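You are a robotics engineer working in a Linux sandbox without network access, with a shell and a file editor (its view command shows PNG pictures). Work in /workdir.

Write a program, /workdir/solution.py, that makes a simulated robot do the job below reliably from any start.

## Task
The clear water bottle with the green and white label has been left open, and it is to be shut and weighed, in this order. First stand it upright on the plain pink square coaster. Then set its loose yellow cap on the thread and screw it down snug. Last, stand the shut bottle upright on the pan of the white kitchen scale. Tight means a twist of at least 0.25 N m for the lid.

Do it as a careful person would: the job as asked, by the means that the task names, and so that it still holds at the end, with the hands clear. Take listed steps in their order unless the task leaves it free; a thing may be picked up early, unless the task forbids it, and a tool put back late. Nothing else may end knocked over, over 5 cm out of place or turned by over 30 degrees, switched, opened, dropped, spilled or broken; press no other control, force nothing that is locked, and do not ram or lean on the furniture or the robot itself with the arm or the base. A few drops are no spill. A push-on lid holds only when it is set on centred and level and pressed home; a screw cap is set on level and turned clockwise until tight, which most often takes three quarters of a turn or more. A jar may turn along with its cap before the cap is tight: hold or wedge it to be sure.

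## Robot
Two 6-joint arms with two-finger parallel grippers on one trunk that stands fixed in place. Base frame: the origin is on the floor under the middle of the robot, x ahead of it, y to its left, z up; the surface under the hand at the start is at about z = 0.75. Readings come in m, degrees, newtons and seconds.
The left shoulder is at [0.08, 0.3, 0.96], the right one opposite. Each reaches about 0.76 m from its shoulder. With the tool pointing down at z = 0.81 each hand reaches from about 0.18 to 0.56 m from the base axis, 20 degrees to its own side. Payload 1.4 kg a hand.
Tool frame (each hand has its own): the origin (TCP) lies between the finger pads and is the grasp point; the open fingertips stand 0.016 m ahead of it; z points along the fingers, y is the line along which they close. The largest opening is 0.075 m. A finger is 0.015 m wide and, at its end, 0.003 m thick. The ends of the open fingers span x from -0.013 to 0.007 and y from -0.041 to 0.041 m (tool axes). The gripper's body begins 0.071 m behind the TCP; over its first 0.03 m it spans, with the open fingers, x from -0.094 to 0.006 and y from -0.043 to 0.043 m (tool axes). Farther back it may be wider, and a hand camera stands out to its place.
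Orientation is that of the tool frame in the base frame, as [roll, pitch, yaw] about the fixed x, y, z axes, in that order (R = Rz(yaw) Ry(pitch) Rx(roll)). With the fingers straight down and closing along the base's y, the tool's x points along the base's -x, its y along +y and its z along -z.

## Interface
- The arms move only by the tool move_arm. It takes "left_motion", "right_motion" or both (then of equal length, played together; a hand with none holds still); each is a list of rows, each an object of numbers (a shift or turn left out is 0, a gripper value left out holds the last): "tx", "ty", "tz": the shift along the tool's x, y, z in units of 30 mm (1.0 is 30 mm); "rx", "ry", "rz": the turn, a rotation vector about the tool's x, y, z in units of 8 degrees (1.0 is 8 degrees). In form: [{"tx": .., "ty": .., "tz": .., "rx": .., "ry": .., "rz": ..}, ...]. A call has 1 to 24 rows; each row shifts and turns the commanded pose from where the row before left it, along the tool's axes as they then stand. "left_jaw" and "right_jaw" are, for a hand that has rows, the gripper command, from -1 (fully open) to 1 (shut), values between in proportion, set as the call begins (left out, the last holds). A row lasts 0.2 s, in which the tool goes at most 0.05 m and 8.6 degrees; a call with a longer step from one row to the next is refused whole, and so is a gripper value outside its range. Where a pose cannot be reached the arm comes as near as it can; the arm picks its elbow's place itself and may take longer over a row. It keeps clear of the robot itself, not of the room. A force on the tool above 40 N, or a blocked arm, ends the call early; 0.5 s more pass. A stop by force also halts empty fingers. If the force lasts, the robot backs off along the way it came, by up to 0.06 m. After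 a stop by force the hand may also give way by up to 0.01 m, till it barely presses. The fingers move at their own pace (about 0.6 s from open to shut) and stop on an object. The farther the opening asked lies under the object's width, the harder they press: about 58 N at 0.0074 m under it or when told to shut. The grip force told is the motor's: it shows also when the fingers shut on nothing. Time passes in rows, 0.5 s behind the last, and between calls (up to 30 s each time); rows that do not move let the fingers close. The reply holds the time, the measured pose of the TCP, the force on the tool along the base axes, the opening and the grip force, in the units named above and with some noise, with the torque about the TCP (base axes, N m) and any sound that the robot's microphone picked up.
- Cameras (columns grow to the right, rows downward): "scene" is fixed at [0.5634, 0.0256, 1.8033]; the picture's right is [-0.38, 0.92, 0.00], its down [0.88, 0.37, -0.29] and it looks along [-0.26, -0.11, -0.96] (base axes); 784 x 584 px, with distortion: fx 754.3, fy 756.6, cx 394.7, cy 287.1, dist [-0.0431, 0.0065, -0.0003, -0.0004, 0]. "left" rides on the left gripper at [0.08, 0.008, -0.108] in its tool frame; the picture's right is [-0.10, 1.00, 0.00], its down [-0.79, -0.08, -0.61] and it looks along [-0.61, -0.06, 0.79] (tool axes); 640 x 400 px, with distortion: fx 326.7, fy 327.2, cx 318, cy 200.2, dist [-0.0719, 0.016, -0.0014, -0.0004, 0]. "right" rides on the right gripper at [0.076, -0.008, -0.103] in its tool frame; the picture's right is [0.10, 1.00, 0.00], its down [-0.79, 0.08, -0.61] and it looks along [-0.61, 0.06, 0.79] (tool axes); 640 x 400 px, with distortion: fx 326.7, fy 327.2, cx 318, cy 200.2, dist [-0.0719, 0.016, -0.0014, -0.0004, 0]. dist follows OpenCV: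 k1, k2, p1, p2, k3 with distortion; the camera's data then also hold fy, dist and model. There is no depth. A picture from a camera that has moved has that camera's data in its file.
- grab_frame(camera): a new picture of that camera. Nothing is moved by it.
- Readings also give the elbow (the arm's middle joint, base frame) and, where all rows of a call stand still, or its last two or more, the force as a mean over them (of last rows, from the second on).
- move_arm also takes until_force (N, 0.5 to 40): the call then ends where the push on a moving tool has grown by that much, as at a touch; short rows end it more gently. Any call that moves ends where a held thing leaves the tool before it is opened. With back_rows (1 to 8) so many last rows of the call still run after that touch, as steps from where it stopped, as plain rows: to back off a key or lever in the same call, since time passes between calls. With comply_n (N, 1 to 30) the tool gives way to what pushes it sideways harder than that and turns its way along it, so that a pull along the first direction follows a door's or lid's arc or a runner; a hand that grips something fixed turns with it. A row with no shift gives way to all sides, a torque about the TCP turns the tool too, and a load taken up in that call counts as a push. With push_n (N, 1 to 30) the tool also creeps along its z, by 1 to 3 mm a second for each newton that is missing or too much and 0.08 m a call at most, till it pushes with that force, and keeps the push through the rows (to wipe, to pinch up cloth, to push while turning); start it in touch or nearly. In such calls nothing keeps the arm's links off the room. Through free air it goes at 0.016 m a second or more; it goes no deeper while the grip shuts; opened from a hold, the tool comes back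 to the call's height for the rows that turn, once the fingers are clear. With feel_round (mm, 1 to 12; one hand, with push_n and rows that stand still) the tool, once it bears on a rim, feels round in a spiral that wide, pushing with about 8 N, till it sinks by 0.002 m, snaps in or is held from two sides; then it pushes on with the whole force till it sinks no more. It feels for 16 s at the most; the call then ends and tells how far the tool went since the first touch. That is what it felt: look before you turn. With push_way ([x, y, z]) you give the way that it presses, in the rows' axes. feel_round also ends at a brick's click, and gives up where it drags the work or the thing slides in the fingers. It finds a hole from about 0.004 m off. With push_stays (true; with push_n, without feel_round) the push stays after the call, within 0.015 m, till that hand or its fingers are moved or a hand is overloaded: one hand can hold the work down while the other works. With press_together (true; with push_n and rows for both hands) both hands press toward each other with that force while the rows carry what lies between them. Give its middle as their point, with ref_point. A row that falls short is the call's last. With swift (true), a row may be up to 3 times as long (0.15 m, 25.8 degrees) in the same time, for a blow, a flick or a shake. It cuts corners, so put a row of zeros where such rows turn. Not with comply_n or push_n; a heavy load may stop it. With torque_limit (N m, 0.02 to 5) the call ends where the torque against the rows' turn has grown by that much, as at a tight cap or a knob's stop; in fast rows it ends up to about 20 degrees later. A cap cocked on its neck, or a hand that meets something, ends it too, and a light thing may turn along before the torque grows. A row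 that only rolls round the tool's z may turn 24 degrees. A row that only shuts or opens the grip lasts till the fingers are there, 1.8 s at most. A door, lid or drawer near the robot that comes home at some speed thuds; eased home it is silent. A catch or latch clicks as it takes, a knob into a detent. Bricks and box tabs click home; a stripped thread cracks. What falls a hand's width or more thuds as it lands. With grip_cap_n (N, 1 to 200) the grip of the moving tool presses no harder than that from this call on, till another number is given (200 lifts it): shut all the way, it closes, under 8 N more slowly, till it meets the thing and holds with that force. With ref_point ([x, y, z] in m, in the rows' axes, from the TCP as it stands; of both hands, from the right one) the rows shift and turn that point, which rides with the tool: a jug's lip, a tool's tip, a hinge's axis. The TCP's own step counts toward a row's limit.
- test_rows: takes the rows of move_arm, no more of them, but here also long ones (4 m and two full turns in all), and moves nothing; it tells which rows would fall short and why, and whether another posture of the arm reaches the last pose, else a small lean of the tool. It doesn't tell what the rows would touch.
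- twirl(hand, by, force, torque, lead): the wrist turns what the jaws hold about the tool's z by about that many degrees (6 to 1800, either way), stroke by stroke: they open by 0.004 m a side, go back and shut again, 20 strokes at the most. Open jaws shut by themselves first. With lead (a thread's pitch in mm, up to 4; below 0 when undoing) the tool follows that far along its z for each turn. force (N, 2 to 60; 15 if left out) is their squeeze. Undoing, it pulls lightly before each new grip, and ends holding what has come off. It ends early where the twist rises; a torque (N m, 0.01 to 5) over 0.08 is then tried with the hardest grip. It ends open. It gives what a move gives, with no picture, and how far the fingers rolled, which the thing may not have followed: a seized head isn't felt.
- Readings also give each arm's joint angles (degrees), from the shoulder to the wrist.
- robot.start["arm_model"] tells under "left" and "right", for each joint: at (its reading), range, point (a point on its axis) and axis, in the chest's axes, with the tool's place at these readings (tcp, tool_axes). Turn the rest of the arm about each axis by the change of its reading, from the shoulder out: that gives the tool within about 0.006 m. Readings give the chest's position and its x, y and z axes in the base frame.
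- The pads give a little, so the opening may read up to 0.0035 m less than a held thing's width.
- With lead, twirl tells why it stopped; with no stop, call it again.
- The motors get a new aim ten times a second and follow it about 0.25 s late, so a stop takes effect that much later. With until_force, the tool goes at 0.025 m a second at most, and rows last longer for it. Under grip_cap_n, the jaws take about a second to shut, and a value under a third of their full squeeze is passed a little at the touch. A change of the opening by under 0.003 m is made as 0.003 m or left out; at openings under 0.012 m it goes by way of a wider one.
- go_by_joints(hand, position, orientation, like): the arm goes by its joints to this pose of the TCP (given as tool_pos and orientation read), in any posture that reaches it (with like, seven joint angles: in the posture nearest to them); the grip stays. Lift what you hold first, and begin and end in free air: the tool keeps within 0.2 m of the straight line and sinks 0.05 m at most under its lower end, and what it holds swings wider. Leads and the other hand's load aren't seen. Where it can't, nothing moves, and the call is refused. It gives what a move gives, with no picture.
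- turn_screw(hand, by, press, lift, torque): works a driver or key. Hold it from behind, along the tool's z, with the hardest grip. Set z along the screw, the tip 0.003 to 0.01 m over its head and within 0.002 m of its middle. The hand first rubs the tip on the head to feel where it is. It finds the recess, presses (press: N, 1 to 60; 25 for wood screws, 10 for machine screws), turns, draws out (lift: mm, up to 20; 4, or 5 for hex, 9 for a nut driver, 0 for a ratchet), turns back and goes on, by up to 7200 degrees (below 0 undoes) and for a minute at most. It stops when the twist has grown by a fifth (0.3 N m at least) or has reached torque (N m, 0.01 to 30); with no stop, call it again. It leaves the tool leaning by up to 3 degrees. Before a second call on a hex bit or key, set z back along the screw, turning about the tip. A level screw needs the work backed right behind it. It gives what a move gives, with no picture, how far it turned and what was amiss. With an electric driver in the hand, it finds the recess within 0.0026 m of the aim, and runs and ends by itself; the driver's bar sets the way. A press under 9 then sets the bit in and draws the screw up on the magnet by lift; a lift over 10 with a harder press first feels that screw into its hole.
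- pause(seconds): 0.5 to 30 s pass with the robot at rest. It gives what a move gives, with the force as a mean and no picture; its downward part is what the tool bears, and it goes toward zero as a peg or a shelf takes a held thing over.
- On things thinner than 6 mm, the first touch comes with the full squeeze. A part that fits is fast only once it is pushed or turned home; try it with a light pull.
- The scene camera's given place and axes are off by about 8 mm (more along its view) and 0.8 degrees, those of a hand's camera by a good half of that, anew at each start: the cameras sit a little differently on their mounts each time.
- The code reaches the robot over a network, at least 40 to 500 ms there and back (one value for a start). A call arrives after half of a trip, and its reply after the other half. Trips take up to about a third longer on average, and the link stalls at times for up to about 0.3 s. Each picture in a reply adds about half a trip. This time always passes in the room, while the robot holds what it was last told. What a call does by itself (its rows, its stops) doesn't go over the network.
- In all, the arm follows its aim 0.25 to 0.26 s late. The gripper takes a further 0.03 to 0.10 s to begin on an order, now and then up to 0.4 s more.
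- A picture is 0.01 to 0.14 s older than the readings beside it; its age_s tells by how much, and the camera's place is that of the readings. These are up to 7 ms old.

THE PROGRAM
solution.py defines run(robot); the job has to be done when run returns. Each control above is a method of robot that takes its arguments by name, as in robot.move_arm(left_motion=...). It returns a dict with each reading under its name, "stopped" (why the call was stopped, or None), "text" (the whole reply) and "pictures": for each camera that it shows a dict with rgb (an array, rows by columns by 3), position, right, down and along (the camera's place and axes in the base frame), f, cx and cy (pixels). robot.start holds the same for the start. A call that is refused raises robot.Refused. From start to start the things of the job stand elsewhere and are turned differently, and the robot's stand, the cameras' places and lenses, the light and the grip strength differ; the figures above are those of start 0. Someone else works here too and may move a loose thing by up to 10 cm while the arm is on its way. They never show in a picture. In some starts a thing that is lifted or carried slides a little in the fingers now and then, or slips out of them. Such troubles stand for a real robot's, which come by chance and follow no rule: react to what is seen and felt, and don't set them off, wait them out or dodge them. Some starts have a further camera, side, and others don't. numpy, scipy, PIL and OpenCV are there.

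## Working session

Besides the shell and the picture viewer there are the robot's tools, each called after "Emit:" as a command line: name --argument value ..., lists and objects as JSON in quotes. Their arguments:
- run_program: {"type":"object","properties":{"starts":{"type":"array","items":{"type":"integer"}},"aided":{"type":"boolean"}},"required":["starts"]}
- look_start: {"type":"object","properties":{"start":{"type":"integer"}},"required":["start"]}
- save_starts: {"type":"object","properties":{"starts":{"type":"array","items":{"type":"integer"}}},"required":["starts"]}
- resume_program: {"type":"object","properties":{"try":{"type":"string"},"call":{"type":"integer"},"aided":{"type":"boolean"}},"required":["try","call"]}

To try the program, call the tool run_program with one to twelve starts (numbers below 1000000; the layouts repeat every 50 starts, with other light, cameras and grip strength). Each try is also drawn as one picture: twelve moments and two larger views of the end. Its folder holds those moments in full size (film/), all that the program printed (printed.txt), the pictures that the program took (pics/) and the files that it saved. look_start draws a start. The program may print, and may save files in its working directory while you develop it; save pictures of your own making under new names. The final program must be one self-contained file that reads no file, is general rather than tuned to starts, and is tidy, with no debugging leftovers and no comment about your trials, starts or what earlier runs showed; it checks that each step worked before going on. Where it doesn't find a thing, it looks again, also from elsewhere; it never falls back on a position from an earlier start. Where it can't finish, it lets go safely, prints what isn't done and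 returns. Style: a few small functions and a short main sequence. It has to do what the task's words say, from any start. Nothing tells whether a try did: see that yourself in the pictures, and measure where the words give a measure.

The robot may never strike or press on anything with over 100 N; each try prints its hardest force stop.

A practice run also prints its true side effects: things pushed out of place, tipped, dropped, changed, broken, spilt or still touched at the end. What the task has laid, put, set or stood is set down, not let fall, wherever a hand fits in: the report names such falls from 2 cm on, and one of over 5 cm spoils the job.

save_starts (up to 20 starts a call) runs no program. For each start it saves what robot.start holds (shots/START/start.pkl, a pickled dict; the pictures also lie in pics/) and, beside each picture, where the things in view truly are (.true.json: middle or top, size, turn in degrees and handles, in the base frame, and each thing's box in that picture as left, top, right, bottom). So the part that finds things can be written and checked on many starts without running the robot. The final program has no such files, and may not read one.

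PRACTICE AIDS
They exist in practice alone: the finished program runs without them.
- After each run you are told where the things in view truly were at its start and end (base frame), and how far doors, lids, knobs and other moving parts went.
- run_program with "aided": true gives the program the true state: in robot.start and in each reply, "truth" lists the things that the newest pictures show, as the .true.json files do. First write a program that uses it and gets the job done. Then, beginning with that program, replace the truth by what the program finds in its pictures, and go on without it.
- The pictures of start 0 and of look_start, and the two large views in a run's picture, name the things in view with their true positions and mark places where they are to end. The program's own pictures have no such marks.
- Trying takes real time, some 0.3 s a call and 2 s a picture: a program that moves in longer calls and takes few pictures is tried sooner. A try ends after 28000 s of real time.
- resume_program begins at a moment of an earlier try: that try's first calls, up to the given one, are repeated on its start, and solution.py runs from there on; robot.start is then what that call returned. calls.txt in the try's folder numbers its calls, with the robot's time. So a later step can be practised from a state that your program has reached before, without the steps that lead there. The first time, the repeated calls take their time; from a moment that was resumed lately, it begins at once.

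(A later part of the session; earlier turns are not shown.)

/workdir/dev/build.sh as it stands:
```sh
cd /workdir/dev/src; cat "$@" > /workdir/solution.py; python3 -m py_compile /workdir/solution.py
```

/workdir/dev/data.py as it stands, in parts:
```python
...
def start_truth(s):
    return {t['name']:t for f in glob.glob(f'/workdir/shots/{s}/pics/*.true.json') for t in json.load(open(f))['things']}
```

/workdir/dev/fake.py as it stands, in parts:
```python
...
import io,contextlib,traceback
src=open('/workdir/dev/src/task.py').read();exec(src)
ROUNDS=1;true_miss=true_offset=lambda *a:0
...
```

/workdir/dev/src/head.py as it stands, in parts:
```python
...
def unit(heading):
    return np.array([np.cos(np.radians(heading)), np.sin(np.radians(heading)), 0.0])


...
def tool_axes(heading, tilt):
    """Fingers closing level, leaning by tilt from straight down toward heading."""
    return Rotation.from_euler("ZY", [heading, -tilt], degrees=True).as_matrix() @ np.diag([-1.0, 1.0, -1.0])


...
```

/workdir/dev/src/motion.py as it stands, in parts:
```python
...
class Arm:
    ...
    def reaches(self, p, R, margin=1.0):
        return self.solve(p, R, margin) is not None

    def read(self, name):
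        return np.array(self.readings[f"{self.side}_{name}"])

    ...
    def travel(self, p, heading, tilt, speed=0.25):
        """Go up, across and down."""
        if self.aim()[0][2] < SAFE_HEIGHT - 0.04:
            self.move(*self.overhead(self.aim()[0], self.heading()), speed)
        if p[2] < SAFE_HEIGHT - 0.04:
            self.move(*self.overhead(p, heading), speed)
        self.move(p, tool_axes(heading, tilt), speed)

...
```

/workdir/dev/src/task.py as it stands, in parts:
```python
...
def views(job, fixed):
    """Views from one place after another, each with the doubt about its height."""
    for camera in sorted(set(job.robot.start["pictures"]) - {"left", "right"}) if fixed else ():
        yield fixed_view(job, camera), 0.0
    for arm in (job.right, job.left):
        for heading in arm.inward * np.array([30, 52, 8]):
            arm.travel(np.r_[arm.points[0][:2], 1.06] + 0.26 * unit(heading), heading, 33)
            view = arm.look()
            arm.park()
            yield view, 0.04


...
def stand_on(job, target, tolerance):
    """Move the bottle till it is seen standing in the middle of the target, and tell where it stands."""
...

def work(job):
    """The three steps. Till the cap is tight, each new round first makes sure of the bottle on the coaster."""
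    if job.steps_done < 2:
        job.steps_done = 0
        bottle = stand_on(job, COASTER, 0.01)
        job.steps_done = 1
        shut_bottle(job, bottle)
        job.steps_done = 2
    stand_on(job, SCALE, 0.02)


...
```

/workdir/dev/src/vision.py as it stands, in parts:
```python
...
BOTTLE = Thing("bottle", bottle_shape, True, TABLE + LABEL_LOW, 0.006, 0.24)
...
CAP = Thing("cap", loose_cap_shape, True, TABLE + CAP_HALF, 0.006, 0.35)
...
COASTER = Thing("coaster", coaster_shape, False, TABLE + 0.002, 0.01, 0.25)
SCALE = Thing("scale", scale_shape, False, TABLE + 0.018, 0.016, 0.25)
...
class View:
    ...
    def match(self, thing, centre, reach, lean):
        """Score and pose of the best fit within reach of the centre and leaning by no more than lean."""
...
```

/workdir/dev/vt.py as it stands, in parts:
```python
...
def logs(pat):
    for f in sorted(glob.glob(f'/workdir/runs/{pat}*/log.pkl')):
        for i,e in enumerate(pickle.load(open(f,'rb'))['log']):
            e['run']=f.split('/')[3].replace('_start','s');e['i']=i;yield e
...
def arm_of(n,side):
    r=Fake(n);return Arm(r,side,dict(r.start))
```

Emit:
run_program --starts '[138,38,88,112,129,166]' --aided true

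```text
start 138: the program ran to its end; ended at 396 s after 234 calls; force stops 0; side effects: none; picture: runs/038_start138/film.png
truly, at the start (base frame, m): water bottle middle [0.456, 0.006, 0.856], turned 127.0 degrees; pink pulp coaster middle [0.518, 0.148, 0.751], turned -146.0 degrees; kitchen scale pan top [0.498, -0.21, 0.768], turned -90.0 degrees; kitchen scale tare button middle [0.394, -0.265, 0.769], slid to -0.0 (shut 0.0, open 0.002); lid middle [0.48, 0.26, 0.756], turned -90.0 degrees; kitchen scale middle [0.48, -0.21, 0.759], turned -90.0 degrees; pink cards in an open sleeve middle [0.42, -0.5, 0.751], turned -90.0 degrees; rough cream art board middle [0.655, 0.31, 0.751], turned -88.0 degrees; sponge middle [0.65, 0.165, 0.766]; blank art board middle [0.66, 0.46, 0.751], turned -92.0 degrees; blue wave gift box lid middle [0.64, -0.54, 0.779], turned -88.0 degrees; blue wave gift box middle [0.64, -0.54, 0.77], turned -88.0 degrees; blank art board middle [0.66, 0.61, 0.751], turned -87.0 degrees
truly, at the end (base frame, m): water bottle middle [0.496, -0.208, 0.874], turned 115.0 degrees; pink pulp coaster middle [0.518, 0.155, 0.751], turned -149.0 degrees; kitchen scale pan top [0.498, -0.21, 0.768], turned -90.0 degrees; pink cards in an open sleeve middle [0.42, -0.5, 0.751], turned -90.0 degrees; lid middle [0.496, -0.208, 0.978], turned -13.0 degrees; kitchen scale tare button middle [0.394, -0.265, 0.769], slid to -0.0 (shut 0.0, open 0.002); blue wave gift box lid middle [0.64, -0.54, 0.779], turned -88.0 degrees; kitchen scale middle [0.48, -0.21, 0.759], turned -90.0 degrees
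truly, parts that move: kitchen scale tare button slides from 0 (shut) to 2 (open) mm: -0 at the start, -0 to -0 on the way, -0 at the end; middle bench drawer slides from 0 (shut) to 360 (open) mm: 0 at the start, 0 to 0 on the way, 0 at the end
0.3 tz -0.04 [('wat', 0.875, 2, 114.0), ('lid', 0.979, 2, -13.0)]
     r t385 lag [-2.5 -0.1 -1.3] [-0.2  0.3  0.3] gap 75.0 tz -0.05 [('wat', 0.874, 0, 115.0), ('lid', 0.978, 0, -13.0)]
104 sc follow scale 0.74 d[ 0. -0.  0.] lean[0. 0.] err[-0.2 -1.9  0. ] tilt None
105 sc bottle_from_above cap from above 0.68 d[-1.5  2.6 -0. ] lean[0. 0.] err[ 0.3 -1.3 -2. ] tilt 0
MISS [ 1.5 -2.6] [ 2. -2.]
                                                                                                                                                                                                                                                                                                                                                                                                                                                                                                                                                                                                                                                                                                                                                                                                                                                                                                                                                                                                                                                                                                                                                                                                                                                                                                                                                                                                                                                                                                                                                                                                                                                                                                                                                                                                                           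                                                                                                                                                                                                                                                                                                                                                         .

start 38: the program ran to its end; ended at 339 s after 206 calls; force stops 0; side effects: none; picture: runs/038_start38/film.png
truly, at the start (base frame, m): water bottle middle [0.456, 0.006, 0.856], turned 127.0 degrees; pink pulp coaster middle [0.518, 0.148, 0.751], turned -146.0 degrees; kitchen scale pan top [0.498, -0.21, 0.768], turned -90.0 degrees; kitchen scale tare button middle [0.394, -0.265, 0.769], slid to -0.0 (shut 0.0, open 0.002); lid middle [0.48, 0.26, 0.756], turned -90.0 degrees; kitchen scale middle [0.48, -0.21, 0.759], turned -90.0 degrees; pink cards in an open sleeve middle [0.42, -0.5, 0.751], turned -90.0 degrees; rough cream art board middle [0.655, 0.31, 0.751], turned -88.0 degrees; sponge middle [0.65, 0.165, 0.766]; blank art board middle [0.66, 0.46, 0.751], turned -92.0 degrees; blue wave gift box lid middle [0.64, -0.54, 0.779], turned -88.0 degrees; blue wave gift box middle [0.64, -0.54, 0.77], turned -88.0 degrees; blank art board middle [0.66, 0.61, 0.751], turned -87.0 degrees
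truly, at the end (base frame, m): water bottle middle [0.494, -0.205, 0.874], turned 121.0 degrees; pink pulp coaster middle [0.518, 0.148, 0.751], turned -146.0 degrees; kitchen scale pan top [0.498, -0.21, 0.768], turned -90.0 degrees; pink cards in an open sleeve middle [0.42, -0.5, 0.751], turned -90.0 degrees; lid middle [0.494, -0.205, 0.978], turned -11.0 degrees; kitchen scale tare button middle [0.394, -0.265, 0.769], slid to -0.0 (shut 0.0, open 0.002); kitchen scale middle [0.48, -0.21, 0.759], turned -90.0 degrees; blue wave gift box lid middle [0.64, -0.54, 0.779], turned -88.0 degrees
truly, parts that move: kitchen scale tare button slides from 0 (shut) to 2 (open) mm: -0 at the start, -0 to -0 on the way, -0 at the end; middle bench drawer slides from 0 (shut) to 360 (open) mm: 0 at the start, 0 to 0 on the way, 0 at the end
 tz -0.03 [('wat', 0.878, 2, 121.0), ('lid', 0.981, 2, -11.0)]
     r t328 lag [-1.7  0.7 -0.4] [-0.2  0.3  0.2] gap 75.0 tz -0.01 [('wat', 0.874, 0, 121.0), ('lid', 0.978, 0, -11.0)]
 93 sc follow scale 0.72 d[-0.2  0.1  0. ] lean[0. 0.] err[18.3 -9.7  0. ] tilt None
 94 sc bottle_from_above cap from above 0.67 d[-7.2  6.5 -0. ] lean[0. 0.] err[15.3 -8.3 -2. ] tilt 0
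MISS [ 7.2 -6.5] [ 4. -5.]
                                                                                                                                                                                                                                                                                                                                                                                                                                                                                                                                                                                                                                                                                                                                                                                                                                                                                                                                                                                                                                                                                                                                                                                                                                                                                                                                                                                                                                                                                                                                                                                                                                                                                                                                                                                                                                                                                                                                                                                                                                                                                                                                                                                    .

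start 88: the program ran to its end; ended at 321 s after 211 calls; force stops 0; side effects: none; picture: runs/038_start88/film.png
truly, at the start (base frame, m): water bottle middle [0.456, 0.006, 0.856], turned 127.0 degrees; pink pulp coaster middle [0.518, 0.148, 0.751], turned -146.0 degrees; kitchen scale pan top [0.498, -0.21, 0.768], turned -90.0 degrees; kitchen scale tare button middle [0.394, -0.265, 0.769], slid to -0.0 (shut 0.0, open 0.002); lid middle [0.48, 0.26, 0.756], turned -90.0 degrees; kitchen scale middle [0.48, -0.21, 0.759], turned -90.0 degrees; pink cards in an open sleeve middle [0.42, -0.5, 0.751], turned -90.0 degrees; right bench drawer middle [0.528, -0.314, 0.63], slid to 0.0 (shut 0.0, open 0.36); middle bench drawer middle [0.528, 0.301, 0.63], slid to 0.0 (shut 0.0, open 0.36); rough cream art board middle [0.655, 0.31, 0.751], turned -88.0 degrees; sponge middle [0.65, 0.165, 0.766]; blank art board middle [0.66, 0.46, 0.751], turned -92.0 degrees; blue wave gift box lid middle [0.64, -0.54, 0.779], turned -88.0 degrees; blue wave gift box middle [0.64, -0.54, 0.77], turned -88.0 degrees; blank art board middle [0.66, 0.61, 0.751], turned -87.0 degrees
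truly, at the end (base frame, m): water bottle middle [0.491, -0.204, 0.874], turned 120.0 degrees; pink pulp coaster middle [0.518, 0.148, 0.751], turned -145.0 degrees; kitchen scale pan top [0.498, -0.21, 0.768], turned -90.0 degrees; pink cards in an open sleeve middle [0.42, -0.5, 0.751], turned -90.0 degrees; lid middle [0.491, -0.204, 0.978], turned -17.0 degrees; kitchen scale tare button middle [0.394, -0.265, 0.769], slid to -0.0 (shut 0.0, open 0.002); blue wave gift box lid middle [0.64, -0.54, 0.779], turned -88.0 degrees; kitchen scale middle [0.48, -0.21, 0.759], turned -90.0 degrees
truly, parts that move: kitchen scale tare button slides from 0 (shut) to 2 (open) mm: -0 at the start, -0 to -0 on the way, -0 at the end; right bench drawer slides from 0 (shut) to 360 (open) mm: 0 at the start, 0 to 0 on the way, 0 at the end; middle bench drawer slides from 0 (shut) to 360 (open) mm: 0 at the start, 0 to 0 on the way, 0 at the end
0.06 [('wat', 0.877, 1, 119.0), ('lid', 0.98, 1, -18.0)]
     r t311 lag [-2.2 -0.5 -3.5] [-0.1  0.6  0.4] gap 75.0 tz -0.03 [('wat', 0.874, 0, 120.0), ('lid', 0.978, 0, -17.0)]
 99 sc follow scale 0.69 d[-1.9  0.3  0. ] lean[0. 0.] err[-14.4   8.5   0. ] tilt None
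100 sc bottle_from_above cap from above 0.70 d[-6.   4.9 -0. ] lean[0. 0.] err[-11.5   7.   -2. ] tilt 0
MISS [ 6.  -4.9] [ 7. -6.]
                                                                                                                                                                                                                                                                                                                                                                                                                                                                                                                                                                                                                                                                                                                                                                                                                                                                                                                                                                                                                                                                                                                                                                                                                                                                                                                                                                                                                                                                                                                                                                                                                                                                                                                                                                                                                                                                                                                                                                                                                                                                                                                                                                                    .

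start 112: the program ran to its end; ended at 324 s after 205 calls; force stops 0; side effects: none; picture: runs/038_start112/film.png
truly, at the start (base frame, m): water bottle middle [0.429, 0.047, 0.856], turned 163.0 degrees; pink pulp coaster middle [0.45, 0.236, 0.751], turned -91.0 degrees; kitchen scale pan top [0.448, -0.116, 0.768], turned -90.0 degrees; lid middle [0.43, 0.354, 0.756], turned -90.0 degrees; kitchen scale tare button middle [0.344, -0.171, 0.769], slid to -0.0 (shut 0.0, open 0.002); kitchen scale middle [0.43, -0.116, 0.759], turned -90.0 degrees; pink cards in an open sleeve middle [0.37, -0.5, 0.751], turned -90.0 degrees; rough cream art board middle [0.605, 0.31, 0.751], turned -88.0 degrees; sponge middle [0.6, 0.165, 0.766]; blank art board middle [0.61, 0.46, 0.751], turned -92.0 degrees; blue wave gift box lid middle [0.59, -0.54, 0.779], turned -88.0 degrees; blue wave gift box middle [0.59, -0.54, 0.77], turned -88.0 degrees; blank art board middle [0.61, 0.61, 0.751], turned -87.0 degrees; dish of rice paste middle [0.78, 0.34, 0.761], turned -90.0 degrees; rinsing bowl middle [0.78, 0.18, 0.784], turned -90.0 degrees
truly, at the end (base frame, m): water bottle middle [0.436, -0.108, 0.874], turned 166.0 degrees; pink pulp coaster middle [0.45, 0.236, 0.751], turned -91.0 degrees; pink cards in an open sleeve middle [0.37, -0.5, 0.751], turned -90.0 degrees; blue wave gift box lid middle [0.59, -0.54, 0.779], turned -88.0 degrees; lid middle [0.436, -0.108, 0.978], turned -12.0 degrees; blue wave gift box middle [0.59, -0.54, 0.77], turned -88.0 degrees; kitchen scale tare button middle [0.344, -0.171, 0.769], slid to -0.0 (shut 0.0, open 0.002)
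truly, parts that move: kitchen scale tare button slides from 0 (shut) to 2 (open) mm: -0 at the start, -0 to -0 on the way, -0 at the end; middle bench drawer slides from 0 (shut) to 360 (open) mm: 0 at the start, 0 to 0 on the way, 0 at the end
p 59.0 tz -0.03 [('wat', 0.876, 4, 164.0), ('lid', 0.979, 4, -13.0)]
     r t314 lag [-1.9  0.  -2.1] [-0.  -0.3  0.5] gap 74.9 tz -0.05 [('wat', 0.875, 0, 164.0), ('lid', 0.978, 0, -13.0)]
 89 sc follow scale 0.69 d[0. 0. 0.] lean[0. 0.] err[-0.2 -0.5  0. ] tilt None
 90 sc bottle_from_above cap from above 0.55 d[-9.7  7.7 -0. ] lean[0. 0.] err[ 2.2 -0.8 -2. ] tilt 0
MISS [ 9.7 -7.7] [12. -8.]
                                                                                                                                                                                                                                                                                                                                                                                                                                                                                                                                                                                                                                                                                                                                                                                                                                                                                                                                                                                                                                                                                                                                                                                                                                                                                                                                                                                                                                                                                                                                                                                                                                                                                                                                                                                                                           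                                                                                                                                                                                                                                                                                                                                                         .

start 129: the program ran to its end; ended at 313 s after 205 calls; force stops 0; side effects: none; picture: runs/038_start129/film.png
truly, at the start (base frame, m): water bottle middle [0.454, -0.041, 0.856], turned -122.0 degrees; pink pulp coaster middle [0.494, 0.157, 0.751], turned 136.0 degrees; kitchen scale pan top [0.403, -0.2, 0.768], turned -90.0 degrees; lid middle [0.385, 0.27, 0.756], turned -90.0 degrees; kitchen scale tare button middle [0.299, -0.255, 0.769], slid to -0.0 (shut 0.0, open 0.002); kitchen scale middle [0.385, -0.2, 0.759], turned -90.0 degrees; pink cards in an open sleeve middle [0.42, -0.45, 0.751], turned -90.0 degrees; right bench drawer middle [0.528, -0.264, 0.63], slid to 0.0 (shut 0.0, open 0.36); middle bench drawer middle [0.528, 0.351, 0.63], slid to 0.0 (shut 0.0, open 0.36); sponge middle [0.65, 0.215, 0.766]; rough cream art board middle [0.655, 0.36, 0.751], turned -88.0 degrees; blue wave gift box lid middle [0.64, -0.49, 0.779], turned -88.0 degrees; blue wave gift box middle [0.64, -0.49, 0.77], turned -88.0 degrees; blank art board middle [0.66, 0.51, 0.751], turned -92.0 degrees
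truly, at the end (base frame, m): water bottle middle [0.402, -0.202, 0.874], turned -100.0 degrees; pink pulp coaster middle [0.494, 0.157, 0.751], turned 136.0 degrees; kitchen scale pan top [0.403, -0.2, 0.768], turned -90.0 degrees; pink cards in an open sleeve middle [0.42, -0.45, 0.751], turned -90.0 degrees; lid middle [0.402, -0.202, 0.978], turned 17.0 degrees; kitchen scale tare button middle [0.299, -0.255, 0.769], slid to -0.0 (shut 0.0, open 0.002); kitchen scale middle [0.385, -0.2, 0.759], turned -90.0 degrees
truly, parts that move: kitchen scale tare button slides from 0 (shut) to 2 (open) mm: -0 at the start, -0 to -0 on the way, -0 at the end; right bench drawer slides from 0 (shut) to 360 (open) mm: 0 at the start, 0 to 0 on the way, 0 at the end; middle bench drawer slides from 0 (shut) to 360 (open) mm: 0 at the start, 0 to 0 on the way, 0 at the end
59.2 tz -0.04 [('wat', 0.875, 1, -100.0), ('lid', 0.979, 1, 17.0)]
     r t303 lag [-1.6 -0.2 -2.2] [ 0.1  0.4 -0.1] gap 75.0 tz -0.01 [('wat', 0.874, 0, -100.0), ('lid', 0.978, 0, 17.0)]
 95 sc follow scale 0.59 d[-0.4  1.6  0. ] lean[0. 0.] err[-3.3  2.4  0. ] tilt None
 96 sc bottle_from_above cap from above 0.53 d[-1.7 -3.3 -0. ] lean[0. 0.] err[-3.6 -0.4 -2. ] tilt 0
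MISS [1.7 3.3] [1. 2.]
                                                                                                                                                                                                                                                                                                                                                                                                                                                                                                                                                                                                                                                                                                                                                                                                                                                                                                                                                                                                                                                                                                                                                                                                                                                                                                                                                                                                                                                                                                                                                                                                                                                                                                                                                                                                                                                                                                                                                                                                                                                                                                                                                                                    .

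start 166: the program ran to its end; ended at 605 s after 345 calls; force stops 0; side effects: none; picture: runs/038_start166/film.png
truly, at the start (base frame, m): water bottle middle [0.48, -0.028, 0.856], turned -74.0 degrees; pink pulp coaster middle [0.382, 0.178, 0.751], turned -161.0 degrees; kitchen scale pan top [0.463, -0.2, 0.768], turned -90.0 degrees; kitchen scale tare button middle [0.359, -0.255, 0.769], slid to -0.0 (shut 0.0, open 0.002); lid middle [0.445, 0.27, 0.756], turned -90.0 degrees; kitchen scale middle [0.445, -0.2, 0.759], turned -90.0 degrees; pink cards in an open sleeve middle [0.42, -0.45, 0.751], turned -90.0 degrees; right bench drawer middle [0.528, -0.264, 0.63], slid to 0.0 (shut 0.0, open 0.36); middle bench drawer middle [0.528, 0.351, 0.63], slid to 0.0 (shut 0.0, open 0.36); sponge middle [0.65, 0.215, 0.766]; rough cream art board middle [0.655, 0.36, 0.751], turned -88.0 degrees; blue wave gift box lid middle [0.64, -0.49, 0.779], turned -88.0 degrees; blue wave gift box middle [0.64, -0.49, 0.77], turned -88.0 degrees; blank art board middle [0.66, 0.51, 0.751], turned -92.0 degrees
truly, at the end (base frame, m): water bottle middle [0.451, -0.206, 0.874], turned -63.0 degrees; pink pulp coaster middle [0.382, 0.178, 0.751], turned -161.0 degrees; kitchen scale pan top [0.463, -0.2, 0.768], turned -90.0 degrees; pink cards in an open sleeve middle [0.42, -0.45, 0.751], turned -90.0 degrees; lid middle [0.451, -0.206, 0.978], turned 16.0 degrees; kitchen scale tare button middle [0.359, -0.255, 0.769], slid to -0.0 (shut 0.0, open 0.002)
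truly, parts that move: kitchen scale tare button slides from 0 (shut) to 2 (open) mm: -0 at the start, -0 to -0 on the way, -0 at the end; right bench drawer slides from 0 (shut) to 360 (open) mm: 0 at the start, 0 to 0 on the way, 0 at the end; middle bench drawer slides from 0 (shut) to 360 (open) mm: 0 at the start, 0 to 0 on the way, 0 at the end
-0.02 [('wat', 0.881, 1, -62.0), ('lid', 0.985, 1, 16.0)]
     r t593 lag [-3.4  0.4 -0.6] [0.1 0.4 0.2] gap 75.0 tz -0.01 [('wat', 0.874, 0, -63.0), ('lid', 0.978, 0, 16.0)]
171 sc follow scale 0.64 d[-0.   0.8  0. ] lean[0. 0.] err[ 17.  -23.2   0. ] tilt None
172 sc bottle_from_above cap from above 0.69 d[-14.6  -3.1  -0. ] lean[0. 0.] err[ 14.4 -21.2  -2. ] tilt 0
MISS [14.6  3.1] [12.  6.]
                                                                                                                                                                                                                                                                                                                                                                                                                                                                                                                                                                                                                                                                                                                                                                                                                                                                                                                                                                                                                                                                                                                                                                                                                                                                                                                                                                                                                                                                                                                                                                                                                                                                                                                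                                                                                                                                                                                                                                                                                                                                                                                                                                                                    .
```

```bash
cd /workdir; bash dev/build.sh head.py vision.py motion.py task.py; python3 dev/rep.py 038 | cut -c1-260; grep -h "look_from" runs/038_start138/printed.txt runs/038_start166/printed.txt | tr -s ' ' | cut -c1-140
```

```text
== 038_start112
  @4 MISS [20. 192.1] [21. 189.]
  @24 MISS [-1.8 -1.] [1. -2.]
  @65 MISS [-6.1 -365.] [-2. -358.]
  @90 MISS [9.7 -7.7] [12. -8.]
  offsets 3 ['[0.9 -0.5 -26.9] T[0.  0.  -27.5]) 2 0)', '[1.1 0.4 -13.9] T[0.  2.  -13.5]) 1 1)'] regrips 0
  tz 16 6 10 8 12 4 6 4 10 14 13 10 14 12 4 -2 8 8 12 15 2 15 18 40 34 46
  max tilt 4 lid 6 time 322.2
  low bottle:mouth=4 look_f:bottl=41 follow:coast=19 bottle:cap f=3 follow:scale=40
== 038_start129
  @4 MISS [42.9 196.9] [40. 198.]
  @26 MISS [-0.4 -2.8] [-2. -5.]
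  @71 MISS [-79.3 -356.4] [-92. -365.]
  @96 MISS [1.7 3.3] [1. 2.]
  offsets 4 ['[1.2 0.2 -28.2] T[0.  0.  -28.5]) 1 0)', '[0.6 0.3 -14.2] T[0.  0.  -14.5]) 0 0)'] regrips 0
  tz 13 13 8 4 8 9 11 8 11 5 12 15 13 12 10 9 13 14 2 8 12 7 28 46
  max tilt 1 lid 5 time 311.7
  low bottle:mouth=6 look_f:bottl=32 grasp_:label=39 follow:coast=37 bottle:cap f=7 follow:scale=31
== 038_start138
  @4 MISS [61.3 142.7] [62. 142.]
  @23 MISS [2.7 -0.9] [3. 0.]
  @69 MISS [-16.4 -361.9] [-17. -359.]
  @79 Trouble: the right arm was stopped: stopped in row 19 (right hand): the held thing left the tool; the commanded pose is now the measured one
  @83 MISS [-4.6 -274.4] [-5. -273.]
  @105 MISS [1.5 -2.6] [2. -2.]
  offsets 4 ['[0.9 -0.5 -26.9] T[1.1 -0.8 -26.5]) 0 0)', '[-0. 0.3 -14.5] T[0.  0.  -14.5]) 0 0)'] regrips 0
  tz 12 16 13 9 11 13 14 14 7 6 13 12 14 8 7 12 15 12 13 10 11 10 28 47
  max tilt 2 lid 5 time 393.9
  low bottle:mouth=2 look_f:bottl=35 follow:coast=32 bottle:cap f=2
== 038_start166
  @4 MISS [-91.1 203.8] [-98. 206.]
  @11 Trouble: the right arm was stopped: stopped in row 5 (right hand): the held thing left the tool; the commanded pose is now the measured one
  @14 MISS [-97. 204.4] [-104. 206.]
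  @38 MISS [-10.6 -7.5] [-15. -6.]
  @56 MISS [8.6 7.] [3. 10.]
  @134 MISS [84.4 -376.4] [86. -371.]
  @141 Trouble: the right arm was stopped: stopped in row 7 (right hand): the held thing left the tool; the commanded pose is now the measured one
  @145 MISS [84.8 -375.6] [87. -371.]
  @172 MISS [14.6 3.1] [12. 6.]
  offsets 9 ['[0.7 0.2 -27.1] T[1.  -0.  -27.5]) 1 0)', '[-1. 0.2 -14.2] T[0.  1.  -14.5]) 1 1)'] regrips 0
  tz 14 12 10 10 9 13 8 13 11 11 14 11 9 11 10 10 12 5 9 5 6 16 11 11 21 47
  max tilt 3 lid 5 time 602.1
  low bottle:mouth=3 look_f:bottl=32 grasp_:label=36 follow:coast=20 inspec:bottl=37 survey:cap=19 bottle:cap f=4 follow:scale=14
== 038_start38
  @4 MISS [65.4 140.7] [62. 142.]
  @23 MISS [1.7 -3.] [0. -1.]
  @69 MISS [-19.7 -363.4] [-19. -359.]
  @94 MISS [7.2 -6.5] [4. -5.]
  offsets 4 ['[0.4 -0.7 -23.2] T[0.1 -1.  -23.5]) 1 0)', '[-0.2 -0.2 -14.3] T[0.1 -1.  -13.5]) 1 1)'] regrips 0
  tz 12 17 13 8 8 11 10 13 12 8 12 12 12 8 12 10 8 12 10 9 12 12 27 40 48
  max tilt 2 lid 5 time 336.4
  low bottle:mouth=4 look_f:bottl=39 follow:coast=29 bottle:cap f=5
== 038_start88
  @4 MISS [58.1 142.3] [62. 142.]
  @25 MISS [4.2 1.1] [5. 0.]
  @74 MISS [-11.6 -354.7] [-15. -358.]
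  @100 MISS [6. -4.9] [7. -6.]
  offsets 4 ['[0.7 0.1 -29.1] T[2.  0.3 -29.5]) 0 0)', '[-0.7 0.1 -14.2] T[0.1 -1.  -14.5]) 0 0)'] regrips 0
  tz 12 11 14 13 7 16 10 11 12 8 15 12 11 6 14 14 9 11 9 13 11 12 26 38 54
  max tilt 2 lid 5 time 319.3
  low bottle:mouth=6 look_f:bottl=39 follow:coast=22 bottle:cap f=6 follow:scale=15
 5 ri look_from bottle 0.37 d[23. 27. -1.2] lean[4.4 2.8] err[21.6 25.3 -0.7] tilt 0
 6 ri look_from bottle before the hand 0.40 d[-20.4 -11.6 25.5] lean[-0.3 -1.7] err[ 3.9 12. 26. ] tilt 0
 7 ri look_from bottle before the hand 0.42 d[-1.3 -0.1 2.2] lean[2.6 1.9] err[-8.4 -0.3 2.7] tilt 0
 26 ri look_from bottle 0.35 d[ 12.5 17.9 -21.1] lean[6.8 8.4] err[ 10.6 17.8 -20.6] tilt 0
 27 ri look_from bottle before the hand 0.41 d[-23.1 -19. 17.8] lean[ 0.6 -1.6] err[-3.8 13.5 18.3] tilt 0
 28 ri look_from bottle before the hand 0.41 d[-1. -2.8 1.5] lean[1.6 2.5] err[-9. 0.8 2. ] tilt 0
 70 ri look_from bottle 0.37 d[10.3 20. 5.9] lean[2.2 3.3] err[ 9.5 20.9 4.4] tilt 0
 71 ri look_from bottle before the hand 0.46 d[-20.5 -20.6 -7.6] lean[3.3 2.4] err[-15.9 -1. -9.1] tilt 0
 72 ri look_from bottle before the hand 0.46 d[ 1. -0.6 -0. ] lean[1.5 1.9] err[-9.8 0.3 -1.5] tilt 0
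 84 ri look_from bottle 0.36 d[ -0.4 9.2 -27.1] lean[7. 7.] err[ -1. 8.7 -26.6] tilt 0
 85 ri look_from bottle before the hand 0.45 d[-14.8 -11.9 25.1] lean[-1.5 -2.3] err[ 1. 15.2 25.6] tilt 0
 86 ri look_from bottle before the hand 0.41 d[-2.3 -2.6 1.5] lean[2. 2.1] err[-11.3 1.6 2. ] tilt 0
 5 ri look_from bottle 0.32 d[ -4.3 15. -15.4] lean[4.4 3.5] err[ 10.8 -6.7 -14.9] tilt 0
 6 ri look_from bottle before the hand 0.41 d[-8.7 1. 13.9] lean[ 0.2 -2.8] err[13.8 4.1 14.4] tilt 0
 7 ri look_from bottle before the hand 0.46 d[-2.4 0.3 1.4] lean[0.6 0.4] err[ 7.1 -5.5 1.9] tilt 0
 15 ri look_from bottle 0.33 d[ -4.8 12.7 -15.2] lean[3.8 4.7] err[ 10.3 -9.6 -14.7] tilt 0
 16 ri look_from bottle before the hand 0.43 d[-6.8 0.3 12.7] lean[ 0.9 -2.1] err[11.2 6.2 13.2] tilt 0
 17 ri look_from bottle before the hand 0.46 d[-1.3 0. 1.8] lean[0.4 1.4] err[ 6. -2.8 2.3] tilt 0
 39 ri look_from bottle 0.35 d[-12.7 23.2 -11.5] lean[3.5 5.3] err[ 4.9 0.9 -11. ] tilt 0
 40 ri look_from bottle before the hand 0.44 d[-2. -2.1 13.6] lean[ 0.1 -0.9] err[ 9.1 6.5 14.1] tilt 0
 41 ri look_from bottle before the hand 0.46 d[-1.3 -1.5 2.1] lean[0.4 0.8] err[ 4.4 -2.5 2.6] tilt 0
 66 ri look_from bottle 0.33 d[-18.9 8.6 -18.5] lean[2.6 4.4] err[ -2.4 -12.3 -18. ] tilt 0
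 67 ri look_from bottle before the hand 0.43 d[-0.7 0.1 6.8] lean[ 0.9 -0.5] err[5.8 2.3 7.3] tilt 0
 68 ri look_from bottle before the hand 0.48 d[-0.6 -1.2 1.9] lean[0. 1.4] err[ 5. -3.9 2.4] tilt 0
135 ri look_from bottle 0.33 d[-22.1 6.7 -1.2] lean[0.7 1.6] err[ -3.5 -12. -2.7] tilt 0
136 ri look_from bottle before the hand 0.43 d[ 4.4 5.8 -3.5] lean[1.7 1.4] err[ 0.9 -5. -5. ] tilt 0
137 ri look_from bottle before the hand 0.47 d[ 1.3 -1.7 1.7] lean[0.2 1.5] err[ 5. -5.8 0.2] tilt 0
146 ri look_from bottle 0.33 d[-27. 1.8 -10.5] lean[1.9 2.5] err[ -7.7 -17.6 -12. ] tilt 0
147 ri look_from bottle before the hand 0.45 d[ 4.4 4.1 -2.4] lean[0.9 1.1] err[ 3.3 -6.3 -3.9] tilt 0
148 ri look_from bottle before the hand 0.48 d[ 0.1 -1. 1.7] lean[0.7 1.3] err[ 4.6 -6.3 0.2] tilt 0
```

```bash
cd /workdir; grep -hE "^ ?(5[6-9]|6[0-5]|69|7[0-9]) " runs/038_start166/printed.txt | tr -s ' ' | cut -c1-140; grep -c cap_to_ring runs/038_start166/printed.txt; grep OFFSET runs/038_start166/printed.txt | tr -s ' ' | cut -d' ' -f6- | cut -c1-110; cd dev; python3 - <<'EOF'
from vt import *
L=[e for e in logs('038_start166') if e['fn']=='survey' and e['thing']=='cap']
print([(e['i'],e['cam'],round(float(e['score']),2)) for e in L])
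im=cv2.imdecode(L[0]['pic']['png'],1)[...,::-1];cv2.imwrite('/tmp/m.png',im)
EOF
```

```text
 56 sc bottle_from_above mouth 0.32 d[-8.6 -7. 0. ] lean[0. 0.] err[ 16.5 -20.9 0.5] tilt 0
 57 le inspect_neck bottle 0.37 d[-14.2 18.9 0.6] lean[0.6 0.1] err[ 2.3 -2. 1.1] tilt 0
 58 sc survey cap 0.41 d[-32.7 246.1 -0. ] lean[0. 0.] err[ 22.3 -23.9 0.4] tilt 0
 59 si survey cap 0.30 d[123.3 237.5 -0. ] lean[0. 0.] err[178.3 -32.5 0.4] tilt 0
 60 ri survey cap 0.25 d[ 21.6 475.3 26. ] lean[ 6.9 -6.9] err[ 76.6 205.3 26.4] tilt 0
 61 ri survey cap 0.28 d[ 77.8 479.7 10.7] lean[ 6.9 -6.9] err[132.8 209.7 11.1] tilt 0
 62 ri survey cap 0.19 d[299.6 354.5 5.3] lean[5.8 6.9] err[354.6 84.5 5.7] tilt 0
 63 le survey cap 0.32 d[171.3 57.1 -6.9] lean[ 6.8 -6.8] err[ 226.3 -212.9 -6.5] tilt 0
 64 le survey cap 0.31 d[226.8 104.5 -13. ] lean[ 6.7 -6. ] err[ 281.8 -165.5 -12.6] tilt 0
 65 le survey cap 0.26 d[126.9 -13.5 -40. ] lean[ 6.8 -6.8] err[ 181.9 -283.5 -39.6] tilt 0
 69 le hover_over_cap cap 0.67 d[-21.8 24.3 -0.4] lean[-2.6 -2. ] err[ 0.5 0.4 -0. ] tilt 0
 70 le pick_cap cap at the fingers 0.70 d[-2.2 1.3 0.6] lean[ 2.4 -1.5] err[-1.7 1.7 0.6] tilt 0
 71 le pick_cap cap at the fingers 0.64 d[-0.6 -0.4 0.4] lean[-2.5 -2.9] err[-2.3 1.3 1. ] tilt 0
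 72 le take_hold cap at the fingers 0.62 d[-0.5 0.6 0.8] lean[1.1 1. ] err[-2.7 1.9 1.8] tilt 0
 73 le cap_in_hand cap at the fingers 0.65 d[ 0. 0. -3.1] lean[-2. 0.9] err[-0.5 -0.2 -1.2] tilt 0
 74 le seat_cap neck 0.46 d[-4. 1.5 4.5] lean[-1.6 -1.7] err[-2.3 -0.2 5. ] tilt 0
 75 le cap_in_hand cap at the fingers 0.68 d[ 3.3 0.3 -4.8] lean[-0.3 -0.8] err[ 2.8 -1.2 -1.4] tilt 1
 76 le cap_to_ring neck 0.46 d[-0.3 0.1 0.1] lean[-1.6 -1.7] err[-2.6 -0.2 5.1] tilt 0
 77 ri cap_to_ring bottle's axis 0.47 d[ 0.4 0.1 -0. ] lean[0.4 1. ] err[ 3.1 -3.7 0.5] tilt 0
 78 ri cap_to_ring cap in the hand 0.62 d[8. 6.5 3.2] lean[0. 0.] err[9.3 5.7 1.2] tilt 1
 79 ri cap_to_ring cap in the hand 0.60 d[ 1.3 2. -0.6] lean[0. 0.] err[5.8 0.3 0.6] tilt 1
36
-29.6] both [ -3.2 1. -29.6] true (array([ -3. , 0.1, -29.5]), 1, 0)
-28.3] both [ -1. 0.4 -28.3] true (array([ 0. , 0. , -28.5]), 1, 0)
-26.2] both [ 1.4 0.4 -26.2] true (array([ 2. , -0.1, -26.5]), 1, 0)
-20.2] both [ 2.1 -0.3 -20.2] true (array([ -3. , 1.1, -20.5]), 1, 3)
-25.9] both [ 0.5 -0.1 -25.9] true (array([ 2. , -1.1, -26.5]), 1, 0)
-20.5] both [ -0.9 -0.2 -20.5] true (array([ -2. , 1.1, -20.5]), 1, 2)
-27.3] both [ 1.6 -0. -27.3] true (array([ 2. , -1.1, -27.5]), 1, 0)
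-27.1] both [ 0.7 0.2 -27.1] true (array([ 1. , -0. , -27.5]), 1, 0)
-14.2] both [ -1. 0.2 -14.2] true (array([ 0. , 1. , -14.5]), 1, 1)
[(58, 'scene', 0.41), (59, 'side', 0.3), (60, 'right', 0.25), (61, 'right', 0.28), (62, 'right', 0.19), (63, 'left', 0.32), (64, 'left', 0.31), (65, 'left', 0.26)]
```

View /tmp/m.png

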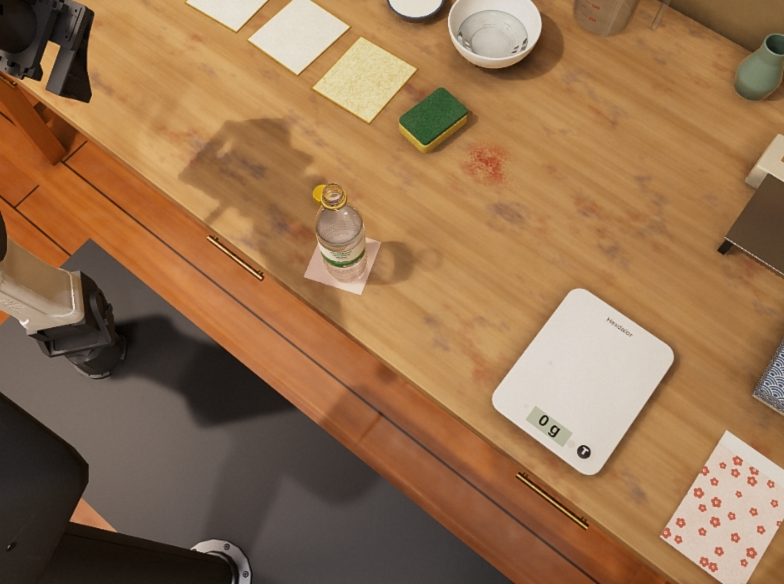

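```bash
cd /workdir/dev; python3 pick.py 038s166:59,60,61,62,63,64,65,57,69
```

```text
(no output)
```

View /tmp/m.png

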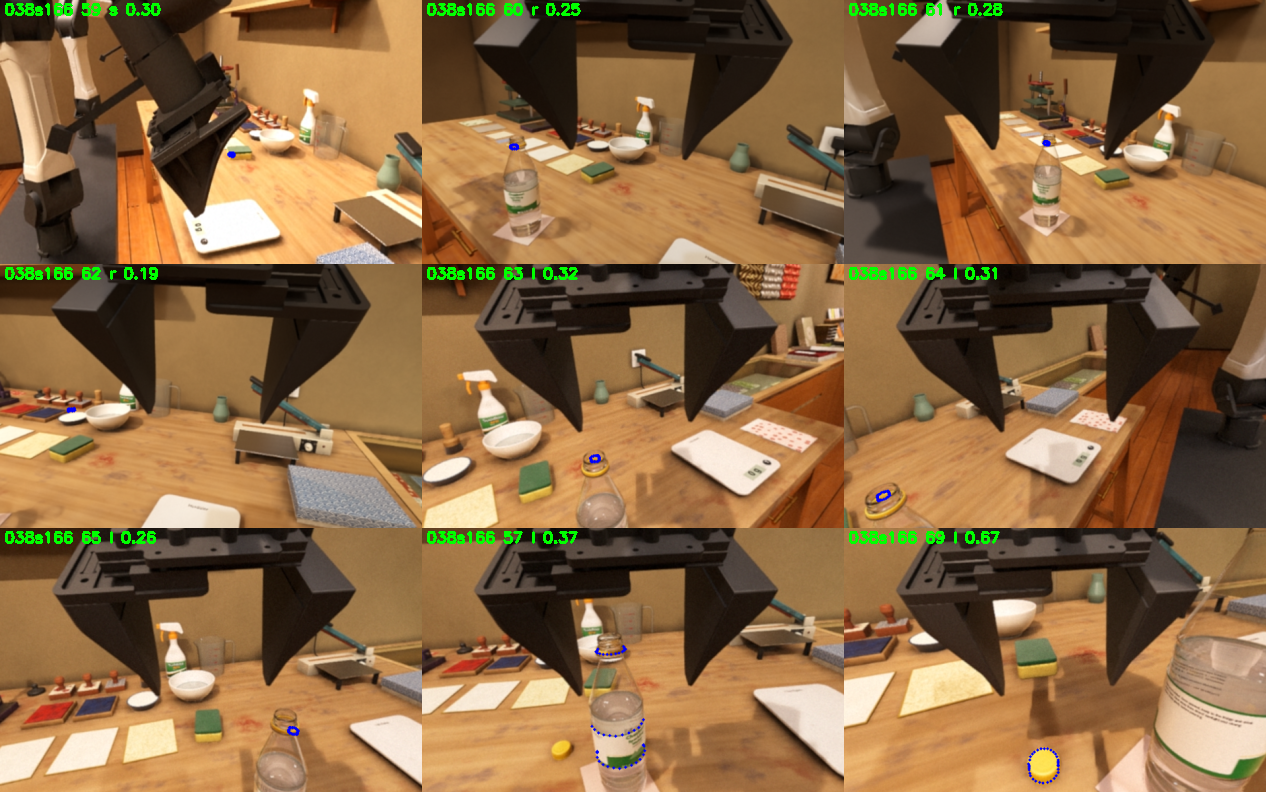

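```bash
cd /workdir/dev; python3 - <<'EOF'
from vt import *
np.set_printoptions(precision=2,suppress=True,linewidth=200)
a=arm_of(0,'left');print(np.degrees(a.limits),a.points[0])
for z in (1.02,1.04,1.06,1.1):
  for r in (0.12,0.16,0.2,0.23,0.26,0.3,0.35):
    ok=[t for t in range(-10,50,2) if a.reaches(np.r_[a.points[0][:2],z]+r*unit(-20),tool_axes(-20,t))]
    if ok:
        t=ok[0];R=tool_axes(0,t);c=np.array([r,0,z])+R@a.mount[0];al=a.mount[1][2]@R.T;ang=np.degrees(np.arctan2(al[0],-al[2]))
        print(z,r,'tilts',ok[0],ok[-1],'near edge from shoulder %.2f'%(c[0]+(c[2]-.75)*np.tan(np.radians(ang-30))))
# where things lie
import glob
C=np.array([start_truth(n)['lid']['centre'] for n in range(40)]);B=np.array([start_truth(n)['water bottle']['centre'] for n in range(40)]);K=np.array([start_truth(n)['pink pulp coaster']['centre'] for n in range(40)]);S=np.array([start_truth(n)['kitchen scale pan']['top'] for n in range(40)])
for n,A in(('cap',C),('bottle',B),('coaster',K),('scale',S)): print(n,A.min(0),A.max(0))
EOF
```

```text
[[-148.  -88.    2.  -88.    2. -118.]
 [ 173.  118.  175.   88.  178.  118.]] [0.06 0.3  0.92]
1.02 0.12 tilts 14 48 near edge from shoulder 0.16
1.02 0.16 tilts 6 48 near edge from shoulder 0.16
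1.02 0.2 tilts 4 48 near edge from shoulder 0.19
1.02 0.23 tilts 2 48 near edge from shoulder 0.21
1.02 0.26 tilts 4 48 near edge from shoulder 0.25
1.02 0.3 tilts 4 48 near edge from shoulder 0.29
1.02 0.35 tilts 8 48 near edge from shoulder 0.36
1.04 0.12 tilts 22 48 near edge from shoulder 0.21
1.04 0.16 tilts 14 48 near edge from shoulder 0.21
1.04 0.2 tilts 10 48 near edge from shoulder 0.22
1.04 0.23 tilts 8 48 near edge from shoulder 0.24
1.04 0.26 tilts 8 48 near edge from shoulder 0.27
1.04 0.3 tilts 8 48 near edge from shoulder 0.31
1.04 0.35 tilts 12 48 near edge from shoulder 0.38
1.06 0.12 tilts 28 48 near edge from shoulder 0.26
1.06 0.16 tilts 20 48 near edge from shoulder 0.25
1.06 0.2 tilts 16 48 near edge from shoulder 0.26
1.06 0.23 tilts 14 48 near edge from shoulder 0.28
1.06 0.26 tilts 12 48 near edge from shoulder 0.30
1.06 0.3 tilts 14 48 near edge from shoulder 0.35
1.06 0.35 tilts 16 48 near edge from shoulder 0.41
1.1 0.12 tilts 38 48 near edge from shoulder 0.38
1.1 0.16 tilts 30 48 near edge from shoulder 0.35
1.1 0.2 tilts 26 48 near edge from shoulder 0.35
1.1 0.23 tilts 24 48 near edge from shoulder 0.37
1.1 0.26 tilts 22 48 near edge from shoulder 0.38
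1.1 0.3 tilts 22 48 near edge from shoulder 0.42
1.1 0.35 tilts 24 48 near edge from shoulder 0.49
cap [0.38 0.1  0.76] [0.57 0.4  0.76]
bottle [ 0.42 -0.21  0.86] [0.77 0.12 0.86]
coaster [ 0.33 -0.14  0.75] [0.57 0.3  0.75]
scale [ 0.4  -0.37  0.77] [ 0.59 -0.07  0.77]
```

```bash
cd /workdir/dev; python3 - <<'EOF'
def sub(path, pairs):
    s = open(path).read()
    for a, b in pairs:
        assert s.count(a) == 1, (path, a, s.count(a))
        s = s.replace(a, b)
    open(path, "w").write(s)
sub("src/task.py", [('''    for arm in (job.right, job.left):
        for heading in arm.inward * np.array([30, 52, 8]):
            arm.travel(np.r_[arm.points[0][:2], 1.06] + 0.26 * unit(heading), heading, 33)
''','''    for inward, out, tilt in ((30, 0.26, 33), (10, 0.21, 17), (40, 0.21, 17), (52, 0.26, 33), (8, 0.26, 33)):
        for arm in (job.right, job.left):
            arm.travel(np.r_[arm.points[0][:2], 1.06] + out * unit(arm.inward * inward), arm.inward * inward, tilt)
''')])
open("src/blind.py","w").write('''

def work(job):
    """all fall-back views, each matched for each thing"""
    bottle = stand_on(job, COASTER, 0.01)
    for view, doubt in views(job, False):
        for thing in (CAP, SCALE, BOTTLE):
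            view.match(thing, np.r_[0.5, 0, thing.height], np.r_[0.3, 0.48, doubt], 3 * doubt)
''')
EOF
bash build.sh head.py vision.py motion.py task.py draw.py debug.py blind.py
```

```text
(no output)
```

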